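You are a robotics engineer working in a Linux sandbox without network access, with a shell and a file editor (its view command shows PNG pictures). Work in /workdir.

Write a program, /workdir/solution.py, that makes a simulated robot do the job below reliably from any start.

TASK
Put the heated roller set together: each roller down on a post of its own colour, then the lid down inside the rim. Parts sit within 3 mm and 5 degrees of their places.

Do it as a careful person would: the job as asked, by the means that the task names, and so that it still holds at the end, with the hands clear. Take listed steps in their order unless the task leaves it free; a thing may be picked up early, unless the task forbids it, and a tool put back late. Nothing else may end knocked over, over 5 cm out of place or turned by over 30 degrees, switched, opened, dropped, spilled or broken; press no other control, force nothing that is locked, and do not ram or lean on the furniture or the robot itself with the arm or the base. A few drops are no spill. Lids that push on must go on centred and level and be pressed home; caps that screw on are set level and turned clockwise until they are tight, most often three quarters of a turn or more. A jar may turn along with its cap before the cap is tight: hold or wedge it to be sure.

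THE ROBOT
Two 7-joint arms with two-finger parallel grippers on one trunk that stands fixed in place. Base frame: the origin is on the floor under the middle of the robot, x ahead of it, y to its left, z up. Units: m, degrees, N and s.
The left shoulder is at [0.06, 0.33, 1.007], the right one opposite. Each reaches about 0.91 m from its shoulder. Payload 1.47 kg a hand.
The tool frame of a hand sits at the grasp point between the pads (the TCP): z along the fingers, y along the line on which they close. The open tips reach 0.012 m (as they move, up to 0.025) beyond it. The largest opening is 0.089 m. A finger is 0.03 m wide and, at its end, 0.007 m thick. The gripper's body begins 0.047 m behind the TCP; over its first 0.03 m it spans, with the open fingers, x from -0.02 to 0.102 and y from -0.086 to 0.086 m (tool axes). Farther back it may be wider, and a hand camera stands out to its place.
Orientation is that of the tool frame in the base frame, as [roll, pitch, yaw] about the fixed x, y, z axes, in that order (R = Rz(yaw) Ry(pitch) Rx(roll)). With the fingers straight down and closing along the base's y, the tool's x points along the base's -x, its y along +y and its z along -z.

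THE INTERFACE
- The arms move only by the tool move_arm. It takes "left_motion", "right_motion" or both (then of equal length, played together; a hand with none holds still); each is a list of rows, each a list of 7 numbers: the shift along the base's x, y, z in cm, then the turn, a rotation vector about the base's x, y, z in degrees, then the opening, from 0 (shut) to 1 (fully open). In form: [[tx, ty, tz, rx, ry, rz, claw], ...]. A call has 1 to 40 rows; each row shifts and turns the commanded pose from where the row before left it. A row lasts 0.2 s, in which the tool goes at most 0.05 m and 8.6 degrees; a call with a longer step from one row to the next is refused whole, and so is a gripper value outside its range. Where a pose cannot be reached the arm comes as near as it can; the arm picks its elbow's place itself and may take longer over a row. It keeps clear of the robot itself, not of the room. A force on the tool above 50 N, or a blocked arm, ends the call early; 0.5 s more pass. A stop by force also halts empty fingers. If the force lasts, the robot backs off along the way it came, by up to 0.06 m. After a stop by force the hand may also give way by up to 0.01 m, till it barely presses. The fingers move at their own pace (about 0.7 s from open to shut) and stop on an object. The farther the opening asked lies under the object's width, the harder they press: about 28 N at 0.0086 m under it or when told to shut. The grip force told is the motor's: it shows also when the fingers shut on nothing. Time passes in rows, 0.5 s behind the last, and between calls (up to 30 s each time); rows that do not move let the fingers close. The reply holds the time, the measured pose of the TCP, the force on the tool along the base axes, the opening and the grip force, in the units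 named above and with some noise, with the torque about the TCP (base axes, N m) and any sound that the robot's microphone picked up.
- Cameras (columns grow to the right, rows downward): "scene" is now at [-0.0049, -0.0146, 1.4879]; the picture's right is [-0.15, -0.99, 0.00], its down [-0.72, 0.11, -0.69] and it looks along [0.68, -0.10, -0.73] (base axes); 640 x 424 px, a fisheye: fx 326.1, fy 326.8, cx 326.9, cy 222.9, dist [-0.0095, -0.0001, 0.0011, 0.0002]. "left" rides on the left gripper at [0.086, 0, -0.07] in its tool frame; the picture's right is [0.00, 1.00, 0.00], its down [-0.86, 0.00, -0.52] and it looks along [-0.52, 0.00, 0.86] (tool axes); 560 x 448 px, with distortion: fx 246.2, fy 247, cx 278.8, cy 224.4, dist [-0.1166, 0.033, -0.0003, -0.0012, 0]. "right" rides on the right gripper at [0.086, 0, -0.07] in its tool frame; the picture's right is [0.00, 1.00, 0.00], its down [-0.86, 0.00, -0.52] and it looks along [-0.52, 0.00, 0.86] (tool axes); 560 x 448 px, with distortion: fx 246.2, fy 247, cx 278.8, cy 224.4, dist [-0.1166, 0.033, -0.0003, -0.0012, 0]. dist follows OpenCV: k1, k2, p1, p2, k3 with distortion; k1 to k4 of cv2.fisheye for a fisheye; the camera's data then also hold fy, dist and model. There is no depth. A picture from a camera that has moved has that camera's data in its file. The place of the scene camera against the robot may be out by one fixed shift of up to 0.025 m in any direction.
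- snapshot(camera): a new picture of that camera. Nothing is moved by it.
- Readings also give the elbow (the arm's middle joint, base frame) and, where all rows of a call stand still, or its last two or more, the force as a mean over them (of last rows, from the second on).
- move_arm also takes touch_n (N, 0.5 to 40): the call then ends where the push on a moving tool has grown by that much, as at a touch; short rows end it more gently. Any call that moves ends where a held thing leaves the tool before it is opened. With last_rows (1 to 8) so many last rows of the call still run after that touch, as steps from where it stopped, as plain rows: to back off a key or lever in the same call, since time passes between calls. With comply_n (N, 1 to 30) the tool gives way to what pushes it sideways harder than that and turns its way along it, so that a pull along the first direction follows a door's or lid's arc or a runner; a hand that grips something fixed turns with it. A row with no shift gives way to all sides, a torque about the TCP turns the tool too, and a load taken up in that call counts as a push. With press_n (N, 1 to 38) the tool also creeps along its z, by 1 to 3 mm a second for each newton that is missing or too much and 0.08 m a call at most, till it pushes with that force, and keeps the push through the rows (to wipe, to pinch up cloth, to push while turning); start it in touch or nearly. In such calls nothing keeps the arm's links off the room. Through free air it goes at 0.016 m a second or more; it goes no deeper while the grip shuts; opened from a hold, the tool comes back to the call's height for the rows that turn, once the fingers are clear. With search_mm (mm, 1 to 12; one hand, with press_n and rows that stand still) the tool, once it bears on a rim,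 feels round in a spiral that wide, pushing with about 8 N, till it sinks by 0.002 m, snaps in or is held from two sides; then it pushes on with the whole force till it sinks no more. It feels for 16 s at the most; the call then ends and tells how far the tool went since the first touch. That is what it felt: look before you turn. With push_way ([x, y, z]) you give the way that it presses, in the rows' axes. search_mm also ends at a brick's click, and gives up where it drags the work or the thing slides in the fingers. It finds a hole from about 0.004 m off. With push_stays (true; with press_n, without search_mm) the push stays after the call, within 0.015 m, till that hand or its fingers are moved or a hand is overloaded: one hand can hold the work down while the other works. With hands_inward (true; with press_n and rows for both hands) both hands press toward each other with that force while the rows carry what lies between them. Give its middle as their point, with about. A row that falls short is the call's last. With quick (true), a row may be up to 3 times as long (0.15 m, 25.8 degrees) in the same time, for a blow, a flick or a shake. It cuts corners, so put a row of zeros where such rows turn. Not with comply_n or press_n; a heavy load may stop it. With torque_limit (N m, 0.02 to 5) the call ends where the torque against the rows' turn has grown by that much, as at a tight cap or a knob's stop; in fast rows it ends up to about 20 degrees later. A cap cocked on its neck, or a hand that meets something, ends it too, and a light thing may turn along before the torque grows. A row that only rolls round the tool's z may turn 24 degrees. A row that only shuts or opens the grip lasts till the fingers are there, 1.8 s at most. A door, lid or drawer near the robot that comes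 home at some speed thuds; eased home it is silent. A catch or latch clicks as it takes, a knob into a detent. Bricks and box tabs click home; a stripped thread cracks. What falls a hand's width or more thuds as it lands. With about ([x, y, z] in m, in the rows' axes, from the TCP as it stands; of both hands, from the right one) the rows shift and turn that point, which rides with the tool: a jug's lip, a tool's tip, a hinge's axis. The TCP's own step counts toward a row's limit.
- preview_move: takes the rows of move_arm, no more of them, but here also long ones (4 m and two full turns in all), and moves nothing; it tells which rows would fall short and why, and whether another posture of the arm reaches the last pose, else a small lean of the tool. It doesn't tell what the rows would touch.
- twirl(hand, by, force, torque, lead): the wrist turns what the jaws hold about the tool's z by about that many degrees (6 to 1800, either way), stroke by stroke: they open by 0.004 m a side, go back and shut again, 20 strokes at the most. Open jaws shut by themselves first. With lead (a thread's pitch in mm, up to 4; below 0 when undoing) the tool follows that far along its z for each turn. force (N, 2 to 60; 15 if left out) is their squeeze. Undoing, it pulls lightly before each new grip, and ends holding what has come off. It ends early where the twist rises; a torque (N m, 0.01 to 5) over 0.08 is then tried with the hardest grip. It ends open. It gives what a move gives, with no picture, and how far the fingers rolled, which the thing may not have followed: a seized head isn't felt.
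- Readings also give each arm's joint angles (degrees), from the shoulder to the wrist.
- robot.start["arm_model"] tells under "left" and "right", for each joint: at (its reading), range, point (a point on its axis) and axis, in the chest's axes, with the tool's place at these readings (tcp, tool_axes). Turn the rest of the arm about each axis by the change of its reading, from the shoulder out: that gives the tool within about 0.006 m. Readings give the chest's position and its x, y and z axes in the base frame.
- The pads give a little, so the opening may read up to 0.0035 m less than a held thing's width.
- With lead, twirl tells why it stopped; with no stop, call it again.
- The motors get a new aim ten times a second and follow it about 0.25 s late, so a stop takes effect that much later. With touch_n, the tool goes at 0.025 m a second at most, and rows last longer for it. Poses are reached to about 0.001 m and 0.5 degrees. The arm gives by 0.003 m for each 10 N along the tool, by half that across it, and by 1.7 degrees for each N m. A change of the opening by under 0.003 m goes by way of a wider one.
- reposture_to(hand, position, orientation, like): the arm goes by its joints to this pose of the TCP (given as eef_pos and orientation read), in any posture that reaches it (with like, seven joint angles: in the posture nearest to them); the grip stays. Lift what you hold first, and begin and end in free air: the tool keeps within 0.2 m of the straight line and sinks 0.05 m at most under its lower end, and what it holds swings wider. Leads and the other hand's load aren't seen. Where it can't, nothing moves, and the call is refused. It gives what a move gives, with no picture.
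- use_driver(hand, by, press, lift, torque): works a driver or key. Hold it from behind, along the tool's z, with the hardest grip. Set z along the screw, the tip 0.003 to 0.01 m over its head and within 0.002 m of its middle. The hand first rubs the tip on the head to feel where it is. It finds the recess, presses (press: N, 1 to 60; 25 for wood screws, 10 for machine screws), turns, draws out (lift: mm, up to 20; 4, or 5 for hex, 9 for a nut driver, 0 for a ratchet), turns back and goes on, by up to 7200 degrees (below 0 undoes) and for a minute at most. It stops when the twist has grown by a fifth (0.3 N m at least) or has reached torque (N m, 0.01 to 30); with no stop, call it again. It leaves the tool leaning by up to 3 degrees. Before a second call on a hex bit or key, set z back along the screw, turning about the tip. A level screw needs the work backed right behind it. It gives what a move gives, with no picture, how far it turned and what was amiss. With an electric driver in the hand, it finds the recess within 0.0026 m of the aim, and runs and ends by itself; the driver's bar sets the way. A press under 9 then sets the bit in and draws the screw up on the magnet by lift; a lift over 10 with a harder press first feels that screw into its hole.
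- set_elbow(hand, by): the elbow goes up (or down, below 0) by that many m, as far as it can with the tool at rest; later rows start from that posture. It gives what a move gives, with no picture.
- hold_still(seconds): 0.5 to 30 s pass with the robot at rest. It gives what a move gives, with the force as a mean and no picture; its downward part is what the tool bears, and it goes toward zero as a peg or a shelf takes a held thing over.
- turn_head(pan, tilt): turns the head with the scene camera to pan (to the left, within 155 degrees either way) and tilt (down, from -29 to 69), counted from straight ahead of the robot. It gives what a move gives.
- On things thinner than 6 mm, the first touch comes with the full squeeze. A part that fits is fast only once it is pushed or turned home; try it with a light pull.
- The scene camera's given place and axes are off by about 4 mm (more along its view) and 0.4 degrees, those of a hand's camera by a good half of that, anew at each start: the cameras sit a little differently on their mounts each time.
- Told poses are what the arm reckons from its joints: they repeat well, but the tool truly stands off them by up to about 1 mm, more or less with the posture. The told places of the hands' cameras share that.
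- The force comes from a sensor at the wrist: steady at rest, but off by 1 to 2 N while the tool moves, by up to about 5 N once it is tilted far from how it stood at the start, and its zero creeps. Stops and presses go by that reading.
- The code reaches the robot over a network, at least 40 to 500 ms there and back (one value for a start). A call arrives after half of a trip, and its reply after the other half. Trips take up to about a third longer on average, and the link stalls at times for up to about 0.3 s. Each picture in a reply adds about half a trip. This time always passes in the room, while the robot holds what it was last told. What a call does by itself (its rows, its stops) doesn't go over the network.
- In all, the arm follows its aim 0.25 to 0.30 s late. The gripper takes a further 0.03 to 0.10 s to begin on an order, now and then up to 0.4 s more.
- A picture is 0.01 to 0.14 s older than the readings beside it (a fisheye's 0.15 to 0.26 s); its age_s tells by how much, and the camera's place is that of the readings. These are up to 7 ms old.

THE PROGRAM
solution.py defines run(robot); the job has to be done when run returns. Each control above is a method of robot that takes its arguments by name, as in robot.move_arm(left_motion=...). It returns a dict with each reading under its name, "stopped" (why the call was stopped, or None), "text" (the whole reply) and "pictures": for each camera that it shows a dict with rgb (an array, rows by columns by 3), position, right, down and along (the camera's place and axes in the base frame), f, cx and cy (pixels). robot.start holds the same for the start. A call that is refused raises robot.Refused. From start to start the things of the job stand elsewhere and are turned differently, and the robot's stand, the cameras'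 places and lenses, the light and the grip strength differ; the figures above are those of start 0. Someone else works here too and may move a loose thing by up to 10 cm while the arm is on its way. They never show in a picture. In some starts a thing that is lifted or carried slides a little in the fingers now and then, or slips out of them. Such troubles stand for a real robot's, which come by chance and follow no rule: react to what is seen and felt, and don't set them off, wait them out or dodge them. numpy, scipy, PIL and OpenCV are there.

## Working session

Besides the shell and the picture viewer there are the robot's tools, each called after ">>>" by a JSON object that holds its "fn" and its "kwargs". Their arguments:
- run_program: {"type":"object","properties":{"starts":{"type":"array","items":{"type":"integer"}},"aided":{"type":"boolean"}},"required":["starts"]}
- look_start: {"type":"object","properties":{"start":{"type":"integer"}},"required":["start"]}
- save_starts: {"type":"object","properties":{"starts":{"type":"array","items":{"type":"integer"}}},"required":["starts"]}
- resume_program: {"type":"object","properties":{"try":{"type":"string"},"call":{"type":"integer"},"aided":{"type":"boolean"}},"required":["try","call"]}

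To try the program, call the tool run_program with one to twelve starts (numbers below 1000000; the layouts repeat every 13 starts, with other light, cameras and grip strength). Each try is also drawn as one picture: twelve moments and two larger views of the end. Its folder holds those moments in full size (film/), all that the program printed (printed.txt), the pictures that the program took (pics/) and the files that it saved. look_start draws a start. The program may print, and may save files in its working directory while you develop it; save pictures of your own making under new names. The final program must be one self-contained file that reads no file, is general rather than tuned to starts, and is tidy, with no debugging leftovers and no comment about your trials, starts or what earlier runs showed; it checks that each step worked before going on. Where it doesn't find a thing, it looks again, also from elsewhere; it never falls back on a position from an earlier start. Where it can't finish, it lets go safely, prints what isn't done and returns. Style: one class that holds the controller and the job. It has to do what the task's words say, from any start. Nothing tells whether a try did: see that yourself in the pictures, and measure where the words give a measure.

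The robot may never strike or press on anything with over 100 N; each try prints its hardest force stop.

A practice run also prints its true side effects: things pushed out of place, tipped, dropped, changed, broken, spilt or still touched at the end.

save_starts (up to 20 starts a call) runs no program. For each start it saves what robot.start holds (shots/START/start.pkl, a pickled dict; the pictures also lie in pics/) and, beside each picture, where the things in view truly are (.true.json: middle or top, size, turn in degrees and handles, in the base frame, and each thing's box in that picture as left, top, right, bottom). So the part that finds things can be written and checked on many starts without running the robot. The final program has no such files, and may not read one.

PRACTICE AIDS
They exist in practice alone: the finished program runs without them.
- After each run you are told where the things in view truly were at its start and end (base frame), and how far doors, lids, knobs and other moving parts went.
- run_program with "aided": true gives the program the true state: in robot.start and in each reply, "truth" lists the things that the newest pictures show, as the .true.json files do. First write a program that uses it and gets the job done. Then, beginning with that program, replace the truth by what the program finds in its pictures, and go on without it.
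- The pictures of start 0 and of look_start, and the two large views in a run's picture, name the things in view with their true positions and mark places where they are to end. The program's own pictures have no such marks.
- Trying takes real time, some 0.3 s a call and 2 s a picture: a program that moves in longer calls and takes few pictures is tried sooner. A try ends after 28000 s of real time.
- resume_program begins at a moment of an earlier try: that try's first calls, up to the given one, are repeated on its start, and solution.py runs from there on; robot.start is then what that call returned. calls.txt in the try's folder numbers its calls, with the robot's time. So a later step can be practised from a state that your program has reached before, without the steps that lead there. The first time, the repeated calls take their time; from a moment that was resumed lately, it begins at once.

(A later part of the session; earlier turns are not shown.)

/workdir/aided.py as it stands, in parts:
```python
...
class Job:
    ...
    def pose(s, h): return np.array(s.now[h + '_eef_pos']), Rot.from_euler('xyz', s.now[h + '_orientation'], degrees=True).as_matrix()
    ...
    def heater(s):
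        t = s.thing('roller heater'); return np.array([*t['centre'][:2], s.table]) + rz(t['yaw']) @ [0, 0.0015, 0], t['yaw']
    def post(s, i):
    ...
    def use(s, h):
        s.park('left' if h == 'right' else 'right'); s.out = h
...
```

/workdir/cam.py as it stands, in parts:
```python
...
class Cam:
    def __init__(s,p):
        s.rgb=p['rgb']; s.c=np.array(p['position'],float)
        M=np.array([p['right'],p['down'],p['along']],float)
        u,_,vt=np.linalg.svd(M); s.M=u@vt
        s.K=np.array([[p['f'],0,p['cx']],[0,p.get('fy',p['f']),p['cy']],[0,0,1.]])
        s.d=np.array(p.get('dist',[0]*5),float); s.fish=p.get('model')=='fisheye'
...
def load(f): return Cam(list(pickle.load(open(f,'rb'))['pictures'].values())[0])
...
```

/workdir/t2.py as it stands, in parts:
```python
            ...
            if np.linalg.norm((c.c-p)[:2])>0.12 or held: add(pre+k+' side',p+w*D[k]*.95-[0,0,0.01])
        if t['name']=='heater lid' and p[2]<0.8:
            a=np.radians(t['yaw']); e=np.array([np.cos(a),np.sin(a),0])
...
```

```bash
cd /workdir; mkdir -p src; cat > src/a_geometry.py <<'E'
"""Puts the heated roller set together: rollers onto their posts, then the lid into the rim.

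Lengths are in metres and angles in degrees. A pose is a pair (origin, axes) in the base frame.
The origin of every part is the middle of its underside, and its z axis points up through it.
"""
from types import SimpleNamespace

import cv2
import numpy as np
from scipy.optimize import least_squares
from scipy.spatial.transform import Rotation

UP = np.array([0.0, 0.0, 1.0])

# The parts. The rollers are listed in the order of the leaflet.
RADIUS = {'large': 0.019, 'medium': 0.0155, 'small': 0.0125}
CAP_SHARE, DOT_RADIUS = 0.62, 0.003
ROLLER_HEIGHT = 0.063
POSTS = [(kind, np.array([u, v, 0.042]))
         for kind, u in (('large', -0.084), ('medium', -0.028), ('medium', 0.028), ('small', 0.084))
         for v in (-0.028, 0.028)]
POST_RADIUS = {'large': 0.010, 'medium': 0.007, 'small': 0.005}
DISC_MARGIN = 0.003
DECK, RIM_TOP, POST_TOP = 0.042, 0.048, 0.090
HEATER_HALF = np.array([0.125, 0.070])
RIM_INNER, RIM_OUTER = np.array([0.117, 0.061]), np.array([0.122, 0.066])
LID_HALF, LID_HEIGHT = np.array([0.115, 0.059]), 0.078
HANDLE_HALF, HANDLE_TOP = np.array([0.030, 0.009]), 0.098

# Colours as (log red/green, log blue/green) against grey, and as weights on red, green and blue.
CHROMA = {'large': (0.60, 0.17), 'medium': (0.33, 0.55), 'small': (-0.95, -0.06), 'lid': (0.11, 0.17)}
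TINT = {'large': (1, -1, 0), 'medium': (0.4, -1, 0.6), 'small': (-1, 0.6, 0.4), 'lid': (0.4, -1, 0.6)}
WHITE = {'large': (0, 1, 0), 'medium': (0, 1, 0), 'small': (1, 0, 0)}
BRIGHT = np.full(3, 1 / 3)

# The robot.
OTHER = {'left': 'right', 'right': 'left'}
SIDE = {'left': 1, 'right': -1}
OPENING = 0.0889
ARM_LENGTH, WRIST_BACK, WRIST_ASIDE = 0.645, 0.2467, 0.076


# ---------------------------------------------------------------- geometry

def unit(v):
    return v / np.maximum(np.linalg.norm(v, axis=-1, keepdims=True), 1e-12)


def wrap(angle, period=360.0):
    return (angle + period / 2) % period - period / 2


def bearing(v):
    return np.degrees(np.arctan2(v[1], v[0]))


def lean(axis):
    """Angle between a direction and the vertical."""
    return np.degrees(np.arccos(np.clip(axis[2], -1, 1)))


def apart(a, b):
    """Horizontal distance."""
    return np.linalg.norm(np.asarray(a)[..., :2] - np.asarray(b)[..., :2], axis=-1)


def at_height(point, z):
    return np.array([point[0], point[1], z])


def yawed(angle):
    c, s = np.cos(np.radians(angle)), np.sin(np.radians(angle))
    return np.array([[c, -s, 0], [s, c, 0], [0, 0, 1]])


def turn_between(a, b):
    """The smallest rotation that takes direction a to direction b."""
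    return Rotation.align_vectors([b], [a])[0].as_matrix()


def placed(pose, points):
    return pose[0] + np.asarray(points) @ pose[1].T


def compose(a, b):
    return placed(a, b[0]), a[1] @ b[1]


def inverse(pose):
    return -pose[1].T @ pose[0], pose[1].T


def grid(xs, ys, zs):
    return np.array(np.meshgrid(xs, ys, zs), float).reshape(3, -1).T


def box(half, low, high):
    return grid([-half[0], half[0]], [-half[1], half[1]], [low, high])


def circle(radius, z, count):
    """Points and anticlockwise tangents of a level circle."""
    a = np.arange(count) * 2 * np.pi / count
    c, s = np.cos(a), np.sin(a)
    return np.c_[radius * c, radius * s, np.full(count, z)], np.c_[-s, c, 0 * a]


def rectangle(half, z, spacing, corner):
    """Points and anticlockwise tangents of a level rectangle, its corners left out."""
    points, tangents = [], []
    for side in range(4):
        across, along = half[side % 2], half[1 - side % 2] - corner
        t = np.linspace(-along, along, int(2 * along / spacing) + 2)
        points.append(grid([across], t, [z]) @ yawed(90 * side).T)
        tangents.append(np.tile(yawed(90 * side)[:, 1], (len(t), 1)))
    return np.vstack(points), np.vstack(tangents)


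def roller_corners(kind):
    return np.vstack([circle(RADIUS[kind], z, 20)[0] for z in (0, ROLLER_HEIGHT)])


def hand_axes(heading, tilt):
    """Tool axes with the fingers leaning from straight down towards the heading, camera ahead."""
    c, s = np.cos(np.radians(tilt)), np.sin(np.radians(tilt))
    return yawed(heading) @ np.array([[c, 0, s], [0, -1, 0], [s, 0, -c]])


def tip_length(width):
    """How far the fingertips reach beyond the TCP at this opening."""
    return 0.025 - 0.013 * (max(width - 0.01, 0) / 0.079) ** 2


def tip_depth(width, tilt):
    """How far the lowest corner of a fingertip lies under the TCP."""
    return tip_length(width) * np.cos(np.radians(tilt)) + 0.015 * abs(np.sin(np.radians(tilt)))


def finger_parts(width):
    """Convex pieces of both fingers, as points on their surface in the tool frame."""
    y, z, span = width / 2, tip_length(width), np.linspace
    parts = [grid(span(-0.015, 0.015, 5), [y, y + 0.007], span(z - 0.040, z, 6)),
             grid(span(-0.009, 0.009, 3), [y + 0.007, y + 0.013], span(z - 0.045, z - 0.009, 5)),
             grid(span(-0.016, 0.016, 3), [y, y + 0.017], [z - 0.070, z - 0.052, z - 0.040]),
             np.vstack([grid([-0.008, 0.008], [y + 0.017 + 0.032 * t],
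                             [z - 0.043 - 0.027 * t, z - 0.058 - 0.027 * t]) for t in span(0, 1, 4)])]
    return parts + [part * [1, -1, 1] for part in parts]


def hand_points(width):
    """Points on the surface of the fingers, gripper body, plug, camera and wrist."""
    span = np.linspace
    return np.vstack(finger_parts(width) + [
        grid(span(-0.022, 0.022, 3), span(-0.054, 0.054, 9), [-0.047]),
        grid([-0.033, 0.033], span(-0.054, 0.054, 9), [-0.060]),
        grid([-0.042, 0.042], span(-0.05, 0.05, 7), span(-0.08, -0.26, 10)),
        grid([-0.060, -0.045], [-0.02, 0, 0.02], span(-0.075, -0.135, 5)),
        grid([0.066, 0.085, 0.104], [-0.02, 0, 0.02], [-0.100, -0.075, -0.055])])


def clearance(points, obstacles):
    """Least distance from each set of points to prisms (pose, half sides, rounding, top height)."""
    least = np.full(points.shape[:-1], 1.0)
    for (origin, axes), half, rounding, top in obstacles:
        q = np.abs((points[..., :2] - origin[:2]) @ axes[:2, :2]) - half
        beside = np.linalg.norm(np.maximum(q, 0), axis=-1) + np.minimum(q.max(-1), 0) - rounding
        over = points[..., 2] - top
        outside = np.hypot(np.maximum(beside, 0), np.maximum(over, 0))
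        least = np.minimum(least, outside + np.minimum(np.maximum(beside, over), 0))
    return least.min(-1)


E
cat > src/b_pictures.py <<'E'
# ---------------------------------------------------------------- pictures

def grey_of(rgb):
    """The picture's colour cast: red, green and blue of its commonest neutral tone."""
    pixels = cv2.blur(rgb.astype(np.float32), (3, 3))[:300:3, ::3].reshape(-1, 3)
    pixels = pixels[(pixels.min(1) > 40) & (pixels.max(1) < 245)]
    chroma = np.log(pixels[:, [0, 2]] / pixels[:, [1]])
    counts, edges, _ = np.histogram2d(*chroma.T, bins=35, range=[[-0.35, 0.35]] * 2)
    peak = np.unravel_index(cv2.GaussianBlur(counts, (0, 0), 1).argmax(), counts.shape)
    near = np.linalg.norm(chroma - edges[list(peak)] - 0.01, axis=1) < 0.05
    red, blue = np.exp(np.median(chroma[near], axis=0))
    return np.array([red, 1, blue], np.float32)


def make_view(picture, hand, tool, width, grey):
    """A hand camera's picture, balanced for colour, with its geometry and a mask of the hand."""
    rgb = picture['rgb'].astype(np.float32) / grey
    rgb /= np.median(rgb[:260:4, ::4, 1])
    soft = cv2.GaussianBlur(rgb, (0, 0), 0.7) + 0.03
    u, _, vt = np.linalg.svd(np.array([picture['right'], picture['down'], picture['along']]).T)
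    view = SimpleNamespace(
        hand=hand, tool=tool, told=(np.array(picture['position'], float), u @ vt), rgb=rgb,
        tone=np.log(np.dstack([soft[..., 0] / soft[..., 1], soft[..., 2] / soft[..., 1], soft.mean(2)])),
        focal=np.array([picture['f'], picture['fy']]), middle=np.array([picture['cx'], picture['cy']]),
        dist=np.array(picture['dist'], float))
    view.pose = view.told
    view.free = np.zeros(rgb.shape[:2], np.float32)
    view.free[2:int(view.middle[1] + 0.63 * view.focal[1]), 2:-2] = 1
    view.free *= 1 - cover(view, [placed(tool, part) for part in finger_parts(width)], 7)
    return view


def nudged(pose, change):
    """The pose shifted along and turned (in radians) about its own axes."""
    return compose(pose, (change[:3], Rotation.from_rotvec(change[3:]).as_matrix()))


def project(view, points, pose=None):
    origin, axes = pose or view.pose
    q = (np.asarray(points) - origin) @ axes
    x, y = (q[..., i] / np.maximum(q[..., 2], 1e-3) for i in (0, 1))
    k1, k2, p1, p2, k3 = view.dist
    r2 = np.minimum(x * x + y * y, 4.0)
    radial = 1 + r2 * (k1 + r2 * (k2 + r2 * k3))
    u = x * radial + 2 * p1 * x * y + p2 * (r2 + 2 * x * x)
    v = y * radial + 2 * p2 * x * y + p1 * (r2 + 2 * y * y)
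    pixels = np.clip(np.stack([u, v], -1) * view.focal + view.middle, -2000, 2000)
    return np.where(q[..., 2:] > 1e-3, pixels, -2000.0)


def on_level(view, pixels, z):
    """Where the rays of these pixels meet the level plane at height z."""
    flat = ((np.asarray(pixels, float) - view.middle) / view.focal).reshape(-1, 1, 2)
    flat = cv2.undistortPointsIter(flat, np.eye(3), view.dist, None, None, (cv2.TERM_CRITERIA_COUNT, 30, 0))
    rays = np.c_[flat[:, 0], np.ones(len(flat))] @ view.pose[1].T
    return view.pose[0] + rays * ((z - view.pose[0][2]) / np.minimum(rays[:, 2:], -0.05))


def sample(image, pixels):
    """Bilinear values of an image; zero outside it."""
    flat = pixels.reshape(-1, 2).astype(np.float32)
    padded = np.vstack([flat, np.zeros((1024 - len(flat) % 1024, 2), np.float32)]).reshape(-1, 1024, 2)
    values = cv2.remap(image, padded, None, cv2.INTER_LINEAR)
    return values.reshape(-1, *image.shape[2:])[:len(flat)].reshape(pixels.shape[:-1] + image.shape[2:])


def hull(view, corners):
    """The outline in the picture of a convex body, bent as the lens bends it."""
    q = (corners - view.pose[0]) @ view.pose[1]
    ahead = q[:, 2] > 0.01
    if ahead.sum() < 3:
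        return np.full((3, 2), -2000, np.float32)
    order = cv2.convexHull((q[ahead, :2] / q[ahead, 2:]).astype(np.float32), returnPoints=False).ravel()
    loop = corners[ahead][order]
    steps = np.linspace(loop, np.roll(loop, -1, 0), 6, endpoint=False, axis=1)
    return project(view, steps.reshape(-1, 3)).astype(np.float32)


def cover(view, bodies, margin=0):
    """Mask of the pixels that these convex bodies take up, grown by a margin in pixels."""
    mask = np.zeros(view.rgb.shape[:2], np.uint8)
    for corners in bodies:
        cv2.fillPoly(mask, [np.round(hull(view, corners) * 8).astype(np.int32)], 1, shift=3)
    if margin:
        mask = cv2.dilate(mask, cv2.getStructuringElement(cv2.MORPH_ELLIPSE, (2 * margin + 1,) * 2))
    return mask.astype(np.float32)


def likeness(tone, kind):
    """How much of a part's colour these tones have: 0 for grey or another hue, 1 for all of it."""
    colour = np.array(CHROMA[kind])
    along = tone[..., :2] @ colour / (colour @ colour)
    across = np.abs(tone[..., :2] @ (colour[::-1] * [1, -1])) / (colour @ colour)
    return np.clip(along - 2 * np.maximum(across - 0.25 * along, 0), 0, 1.5).astype(np.float32)


def edges(shape, weights):
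    """Edge points, tangents, and colour weights under which the inside is the lighter side."""
    return np.c_[shape[0], shape[1], np.tile(weights, (len(shape[0]), 1))]


def on_silhouette(view, pose, outline, corners):
    """Which edge points lie on the outline that a convex body has in the picture."""
    contour = hull(view, placed(pose, corners))
    pixels = project(view, placed(pose, outline[:, :3]))
    return np.array([cv2.pointPolygonTest(contour, tuple(p), True) < 0.8 for p in pixels.tolist()])


def find_edges(view, pose, outline, reach):
    """Searches across each predicted edge point for the step in colour that belongs to it."""
    points = placed(pose, outline[:, :3])
    pixels = project(view, points)
    along = unit(project(view, points + outline[:, 3:6] @ pose[1].T * 1e-3) - pixels)
    outward = along[:, ::-1] * [-1, 1]
    limit = np.maximum(reach * view.focal[0] / np.linalg.norm(points - view.pose[0], axis=1), 2.0)
    offsets = np.arange(-2 * np.ceil(limit.max()) - 3, 2 * np.ceil(limit.max()) + 4) / 2
    line = pixels[:, None] + offsets[:, None] * outward[:, None]
    colours = sum(sample(view.rgb, line + k * along[:, None]) for k in (-1, 0, 1)) / 3
    profile = np.einsum('nsc,nc->ns', colours, outline[:, 6:9])
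    step = (profile[:, :-4] - profile[:, 4:]) / (colours[:, 2:-2].mean((1, 2))[:, None] + 0.1)
    offsets = offsets[2:-2]
    score = step * (1 - 0.5 * (offsets / limit[:, None]) ** 2) * (np.abs(offsets) <= limit[:, None])
    best = np.clip(score.argmax(1), 1, len(offsets) - 2)
    before, peak, after = (step[np.arange(len(best)), best + k] for k in (-1, 0, 1))
    shift = np.clip((before - after) / np.minimum(before - 2 * peak + after, -1e-6) / 4, -0.5, 0.5)
    found = pixels + (offsets[best] + shift)[:, None] * outward
    return found, outward, (peak > 0.025) & (sample(view.free, found) > 0.9), limit


def fit_pose(views, pose, spread, reaches, outline_in):
    """Moves a part's pose till its edges lie on those in the pictures.

    spread: how far the pose may be off (three shifts, three turns in degrees, in its own axes).
    outline_in(view, pose): the edges of the part that this view can see.
    Returns the pose, which edge points agree with it, and how uncertain its six numbers remain.
    """
    spread = np.r_[spread[:3], np.radians(spread[3:])]
    x, agree, local, information = np.zeros(6), np.zeros(0, bool), np.zeros((0, 9)), np.eye(6)
    for reach in reaches:
        guess, seen = nudged(pose, x * spread), []
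        for view in views:
            outline = outline_in(view, guess)
            outline = outline[sample(view.free, project(view, placed(guess, outline[:, :3]))) > 0.9]
            if len(outline):
                seen.append((view, outline, *find_edges(view, guess, outline, reach)))
        if not seen:
            break

        def misses(change):
            trial = nudged(pose, change * spread)
            return np.concatenate([((project(view, placed(trial, outline[:, :3])) - found) * outward).sum(1)
                                   for view, outline, found, outward, _, _ in seen])

        local, clear, limit = (np.concatenate([s[i] for s in seen]) for i in (1, 4, 5))
        for softness in (1.0, 0.5, 0.3, 0.2):
            miss = misses(x)
            slope = np.array([(misses(x + 1e-3 * e) - miss) / 1e-3 for e in np.eye(6)]).T
            weight = clear / (1 + (miss / (softness * limit)) ** 2) ** 2
            information = slope.T @ (slope * weight[:, None]) + np.eye(6)
            x = x - np.linalg.solve(information, slope.T @ (weight * miss) + x)
        agree = clear & (np.abs(misses(x)) < 1.0)
    return SimpleNamespace(pose=nudged(pose, x * spread), agree=agree, outline=local,
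                           share=agree.mean() if len(agree) else 0.0,
                           doubt=np.sqrt(np.diag(np.linalg.inv(information))) * spread)


def cap_outline(kind):
    return np.vstack([edges(circle(CAP_SHARE * RADIUS[kind], ROLLER_HEIGHT, 32), WHITE[kind]),
                      edges(circle(DOT_RADIUS, ROLLER_HEIGHT, 10), (0, -1, 0))])


def cap_score(view, centres, axes, kind):
    """How much the discs at these centres look like a cap: a red dot in white in a coloured ring."""
    ring = circle(RADIUS[kind], 0, 12)[0] @ axes.T
    white, collar = (sample(view.tone, project(view, centres[..., None, :] + share * ring))
                     for share in (0.44, 0.81))
    dot = sample(view.tone, project(view, centres))
    coloured = np.percentile(likeness(collar, kind) - likeness(white, kind), 20, axis=-1)
    red = dot[..., 0] - np.median(white[..., 0], axis=-1)
    lighter = np.median(white[..., 2] - collar[..., 2], axis=-1)
    return coloured * (red > 0.15) * (lighter > 0.03)


def red_dots(view):
    """Pixels that are redder than what lies around them."""
    red = view.tone[..., 0]
    blob = np.max([cv2.GaussianBlur(red, (0, 0), s) - cv2.GaussianBlur(red, (0, 0), 2 * s)
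                   for s in (1.0, 1.8, 3.2)], axis=0)
    peaks = (blob == cv2.dilate(blob, np.ones((5, 5)))) & (blob > 0.04) & (view.free > 0) & (red > 0.15)
    return np.argwhere(peaks)[:, ::-1].astype(float)


def find_caps(view, heights):
    """The level roller caps in a picture, each tried at these heights and then fitted."""
    dots, caps = red_dots(view), []
    if not len(dots):
        return caps
    centres = np.array([on_level(view, dots, z) for z in heights])
    for kind in RADIUS:
        score = cap_score(view, centres, np.eye(3), kind)
        outline = cap_outline(kind)
        for i in np.argsort(-score.max(0)):
            centre = centres[score[:, i].argmax(), i]
            if score[:, i].max() < 0.25:
                break
            if any(np.linalg.norm(cap.pixel - dots[i]) < cap.size for cap in caps):
                continue
            axes = turn_between(UP, unit(view.pose[0] - centre))
            fit = fit_pose([view], (centre, axes), (0.003, 0.003, 0.03, 1e-3, 1e-3, 1e-3), (0.003, 0.0015),
                           lambda *_: np.c_[(outline[:, :3] - ROLLER_HEIGHT * UP) @ axes,
                                            outline[:, 3:6] @ axes, outline[:, 6:]])
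            distance = np.linalg.norm(fit.pose[0] - view.pose[0])
            if fit.agree.sum() >= 28 and distance < 0.6:
                caps.append(SimpleNamespace(kind=kind, view=view, pixel=project(view, fit.pose[0]),
                                            centre=fit.pose[0], size=RADIUS[kind] * view.focal[0] / distance))
    return caps


def caps_at(view, z):
    """The caps whose size in the picture fits height z, with their centres put at that height."""
    drop = view.pose[0][2] - z
    caps = [cap for cap in find_caps(view, [z]) if abs(cap.centre[2] - z) < 0.12 * drop]
    for cap in caps:
        cap.centre = on_level(view, cap.pixel, z)[0]
    return caps


def group_caps(caps):
    """Sorts the caps seen in several pictures by the roller that they belong to."""
    groups = []
    for cap in sorted(caps, key=lambda cap: -cap.size / RADIUS[cap.kind]):
        near = [g for g in groups if g[0].kind == cap.kind and apart(g[0].centre, cap.centre) < 0.018]
        if near:
            near[0].append(cap)
        else:
            groups.append([cap])
    return groups


def calibrate(views, groups, z):
    """Finds how the cameras sit on their mounts, and the caps' height, from caps seen many ways."""
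    hands = list(SIDE)
    seen = [[(i, cap.pixel) for i, group in enumerate(groups) for cap in group if cap.view is view]
            for view in views]
    mount_spread = np.array([0.0025] * 3 + [np.radians(0.25)] * 3)
    starts = np.array([at_height(group[0].centre, z) for group in groups])

    def misses(x):
        mounts, slips, shifts = np.split(x[1:], [12, 12 + 3 * len(views)])
        centres = starts + 0.001 * np.c_[shifts.reshape(-1, 2), np.full(len(groups), x[0])]
        out = [mounts, slips]
        for view, slip, caps in zip(views, slips.reshape(-1, 3), seen):
            origin, axes = nudged(view.told, mounts.reshape(2, 6)[hands.index(view.hand)] * mount_spread)
            if caps:
                pixels = project(view, centres[[i for i, _ in caps]], (origin + 0.0004 * slip, axes))
                out.append((pixels - [pixel for _, pixel in caps]).ravel() / 0.25)
        return np.concatenate(out)

    x = np.zeros(13 + 3 * len(views) + 2 * len(groups))
    x = least_squares(misses, x, loss='soft_l1', f_scale=2.0, max_nfev=60).x
    return dict(zip(hands, x[1:13].reshape(2, 6) * mount_spread)), z + 0.001 * x[0]


E
cat > T.py <<'E'
import glob,pickle,time,sys
exec(''.join(open(f).read() for f in sorted(glob.glob('/workdir/src/[a-c]_*.py'))))
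np.set_printoptions(precision=2,suppress=True,linewidth=200)
class Run:
    def __init__(s,d):
        s.d=d; s.files=sorted(glob.glob(d+'/s[0-9]*.pkl')); s.grey={}; s.mount={'left':np.zeros(6),'right':np.zeros(6)}
        try: s.mount,s.table,s.grey=pickle.load(open(d+'/cal.pk','rb'))
        except Exception: pass
    def view(s,f):
        d=pickle.load(open(f,'rb')); h=d['hand']; n=d['now']; p=d['pictures'][h]
        if h not in s.grey: s.grey[h]=grey_of(p['rgb'])
        v=make_view(p,h,(np.array(n[h+'_eef_pos']),Rotation.from_euler('xyz',n[h+'_orientation'],degrees=True).as_matrix()),n[h+'_width'],s.grey[h])
        v.pose=nudged(v.told,s.mount[h]); v.truth=d.get('truth'); v.raw=p['rgb']; v.f=f; v.width=n[h+'_width']; return v
    def views(s,tag): return [s.view(f) for f in s.files if f.endswith('_'+tag+'.pkl')]
E
cat > t3.py <<'E'
from T import *
for d in sorted(glob.glob('runs/00[67]_start*')):
    r=Run(d); r.mount={'left':np.zeros(6),'right':np.zeros(6)}; V=r.views('survey'); t=time.time()
    caps=[c for v in V[::2] for c in find_caps(v,np.arange(0.68,0.93,0.015))]
    if not caps: print(d,'none'); continue
    z=z0=np.median([c.centre[2] for c in caps])
    G=group_caps([c for v in V for c in caps_at(v,z)])
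    r.mount,z=calibrate(V,[g for g in G if len(g)>1],z)
    for v in V: v.pose=nudged(v.told,r.mount[v.hand])
    G=group_caps([c for v in V for c in caps_at(v,z)])
    T={tuple(t['centre']):t['name'] for v in V for t in v.truth if t['name'].endswith(' roller')}
    E=[]
    for g in G:
        for c in g:
            e=min((c.centre[:2]-np.array(p[:2]) for p,n in T.items() if n.startswith(c.kind)),key=np.linalg.norm); E.append(e*1e3)
            if np.linalg.norm(e)>0.005: print('   false',c.kind,c.centre,c.pixel,c.view.f)
    E=np.array(E); print(d[5:],f'z0 {z0:.4f} z {z:.4f}',[len(g) for g in G],'err',E.mean(0),E.std(0),np.array(r.mount['right'])*([1e3]*3+[57.3]*3),f'{time.time()-t:.1f}s', np.abs(np.log([grey_of(v.raw)/r.grey[v.hand] for v in V])).max().round(3))
    pickle.dump((r.mount,z-0.063,r.grey),open(d+'/cal.pk','wb'))
E
python3 t3.py
```

```text
006_start0 z0 0.8004 z 0.8023 [5, 7, 5, 6, 6, 4, 3, 5] err [-0.23 -0.33] [0.36 0.5 ] [ 0.81  1.56 -2.8  -0.03  0.18  0.02] 1.6s 0.016
007_start1 z0 0.8071 z 0.8026 [7, 6, 5, 6, 5, 3, 6, 2] err [ 1.47 -0.52] [0.53 0.34] [ 1.31 -0.58 -2.12 -0.09  0.1   0.04] 1.6s 0.013
007_start10 z0 0.8031 z 0.8009 [6, 8, 6, 6, 3, 7, 6, 5] err [ 0.04 -1.32] [0.44 0.48] [ 2.04 -2.83  2.54 -0.05 -0.09 -0.18] 1.8s 0.009
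007_start11 z0 0.8063 z 0.8042 [4, 3, 2, 2, 3, 3, 3, 3] err [ 0.04 -2.19] [0.39 0.44] [-0.06  0.16  0.65 -0.15 -0.09 -0.03] 0.6s 0.004
007_start12 z0 0.8061 z 0.8046 [3, 2, 2, 3, 3, 2, 1, 1] err [-0.05 -0.26] [0.32 0.54] [-1.91  0.26  1.19 -0.08 -0.08 -0.07] 0.7s 0.092
007_start2 z0 0.8026 z 0.8022 [3, 3, 2, 3, 3, 3, 2, 1] err [ 0.25 -0.67] [0.8  0.81] [ 1.49 -0.35  4.03  0.12 -0.12 -0.05] 0.8s 0.014
   false medium [ 0.67 -0.22  0.8 ] [525.75  33.02] runs/007_start3/s007_survey.pkl
   false medium [ 0.67 -0.22  0.8 ] [525.84  32.99] runs/007_start3/s008_survey.pkl
   false medium [ 0.67 -0.22  0.8 ] [526.22  32.79] runs/007_start3/s006_survey.pkl
   false medium [ 0.67 -0.22  0.8 ] [526.93  31.81] runs/007_start3/s005_survey.pkl
007_start3 z0 0.8030 z 0.8039 [4, 4] err [-4.77 -3.35] [1.81 1.04] [-0.  0. -0.  0.  0. -0.] 0.5s 0.0
007_start4 z0 0.8110 z 0.8049 [3, 3, 3, 2, 2, 1, 3, 3] err [-0.16 -1.84] [0.29 0.4 ] [ 0.33 -1.43  5.65  0.07  0.13 -0.14] 0.8s 0.01
007_start5 z0 0.8015 z 0.8031 [8, 4, 5, 5, 6, 7, 6, 4] err [-0.29  0.46] [0.3  0.29] [-0.44  2.54 -1.73 -0.07 -0.18  0.1 ] 1.3s 0.014
007_start6 z0 0.7971 z 0.8038 [7, 7, 3, 7, 4, 7, 3, 4] err [-0.92 -1.3 ] [0.59 0.41] [ 2.34 -0.33  0.03  0.05  0.05 -0.25] 1.2s 0.017
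007_start7 z0 0.8050 z 0.8046 [8, 8, 6, 5, 5, 5, 6, 4] err [0.13 0.76] [0.43 0.5 ] [-0.59 -0.97  1.55  0.05 -0.11 -0.02] 1.1s 0.011
007_start8 z0 0.8051 z 0.8041 [6, 6, 6, 6, 4, 4, 2, 1] err [-0.5   1.41] [0.49 0.44] [ 2.15 -1.94  0.03  0.01 -0.15 -0.08] 0.9s 0.011
007_start9 z0 0.8077 z 0.8037 [6, 7, 6, 7, 5, 6, 5, 4] err [-0.9  0.5] [0.43 0.35] [ 1.09 -0.59  2.09  0.05  0.15  0.1 ] 1.1s 0.018
```

```bash
cd /workdir; cat > t4.py <<'E'
from T import *
import matplotlib; matplotlib.use('Agg'); import matplotlib.pyplot as plt
def discs(): return np.vstack([edges((circle(RADIUS[k]+DISC_MARGIN,0,28)[0]+p,circle(1,0,28)[1]),TINT[k]) for k,p in POSTS])
fig,ax=plt.subplots(2,4,figsize=(18,9)); ax=ax.ravel(); D=[[] for _ in range(8)]; rad={k:[] for k in RADIUS}; zs=[]
for d in ['runs/006_start0']+[f'runs/007_start{i}' for i in (1,5,6,7,8,9,10)]:
    r=Run(d); V=r.views('survey')+r.views('after')[:2]+r.views('over')[:2]
    t=[t for v in V for t in v.truth if t['name']=='roller heater'][0]
    pose=(at_height(t['centre'],r.table)+yawed(t['yaw'])@[0,0.0015,0],yawed(t['yaw']))
    for v in V:
        o=discs(); posts=[placed(pose,p+np.vstack([circle(POST_RADIUS[k],z,10)[0] for z in (0,0.048)])) for k,p in POSTS]
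        v.free=v.free*(1-cover(v,posts,2))
        f=fit_pose([v],pose,(.004,.004,.004,.2,.2,2),(.004,.002,.001),lambda *_:o)
        if f.agree.sum()<110: continue
        zs.append(f.pose[0][2]-r.table)
        P=f.pose
        for k in RADIUS:
            oo=o[np.repeat([kk==k for kk,_ in POSTS],28)]; fo,ow,ok,_=find_edges(v,P,oo,.002); px=project(v,placed(P,oo[:,:3]))
            sc=np.linalg.norm(project(v,placed(P,oo[:,:3]+np.cross(oo[:,3:6],UP)*1e-3))-px,axis=1)
            if ok.sum()>20: rad[k].append(np.median((((fo-px)*ow).sum(1)/sc)[ok]))
        cam=placed(inverse(P),v.pose[0])
        for j,(half,z,sg) in enumerate(((RIM_INNER,RIM_TOP,-1),(RIM_OUTER,RIM_TOP,1))):
            oo=edges(rectangle(half,z,0.02,0.015),BRIGHT*sg); fo,ow,ok,_=find_edges(v,P,oo,.005)
            W=placed(inverse(P),on_level(v,fo,P[0][2]+z)); n=np.cross(oo[:,3:6],UP)
            off=((W-oo[:,:3])*n).sum(1)*1e3; tan=((oo[:,:3]-cam)*n).sum(1)/(cam[2]-z); end=np.abs(n[:,0])>.5
            for e in (0,1): D[j*2+e]+=list(zip(tan[ok&(end==e)],off[ok&(end==e)]))
    V=r.views('lid')+r.views('lid2')+r.views('survey')[4:6]
    t=[t for v in V for t in v.truth if t['name']=='heater lid'][0]; pose=(at_height(t['centre'],r.table),yawed(t['yaw']))
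    o=edges(rectangle(LID_HALF,LID_HEIGHT,0.01,0.012),TINT['lid']); cor=box(LID_HALF,0,LID_HEIGHT)
    oi=lambda v,p:o[on_silhouette(v,p,o,cor)]
    f=fit_pose(V,pose,(.004,.004,1e-5,.01,.01,2),(.006,.003,.002),oi); P=f.pose
    for v in V:
        cam=placed(inverse(P),v.pose[0])
        for j,(half,z,cor) in enumerate(((LID_HALF,LID_HEIGHT,box(LID_HALF,0,LID_HEIGHT)),(HANDLE_HALF,HANDLE_TOP,box(HANDLE_HALF,LID_HEIGHT,HANDLE_TOP)))):
            oo=edges(rectangle(half,z,0.01,0.012 if j==0 else 0.005),TINT['lid']); oo=oo[on_silhouette(v,P,oo,cor)]
            fo,ow,ok,_=find_edges(v,P,oo,.005)
            W=placed(inverse(P),on_level(v,fo,P[0][2]+z)); n=np.cross(oo[:,3:6],UP)
            off=((W-oo[:,:3])*n).sum(1)*1e3; tan=((oo[:,:3]-cam)*n).sum(1)/(cam[2]-z); end=np.abs(n[:,0])>.5
            for e in (0,1): D[4+j*2+e]+=list(zip(tan[ok&(end==e)],off[ok&(end==e)]))
for a,dd,n in zip(ax,D,['inner long','inner end','outer long','outer end','lid long','lid end','handle long','handle end']):
    dd=np.array(dd); a.plot(dd[:,0],dd[:,1],'.',ms=2); a.set_title(n); a.grid(); a.set_xlim(-1.3,1.3); a.set_ylim(-6,6)
plt.tight_layout(); plt.savefig('m.png',dpi=80); print({k:np.median(x) for k,x in rad.items()},np.percentile(zs,[10,50,90])*1e3)
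E
python3 t4.py
```

```text
Traceback (most recent call last):
  File "/workdir/t4.py", line 2, in <module>
    import matplotlib; matplotlib.use('Agg'); import matplotlib.pyplot as plt
    ^^^^^^^^^^^^^^^^^
ModuleNotFoundError: No module named 'matplotlib'
```

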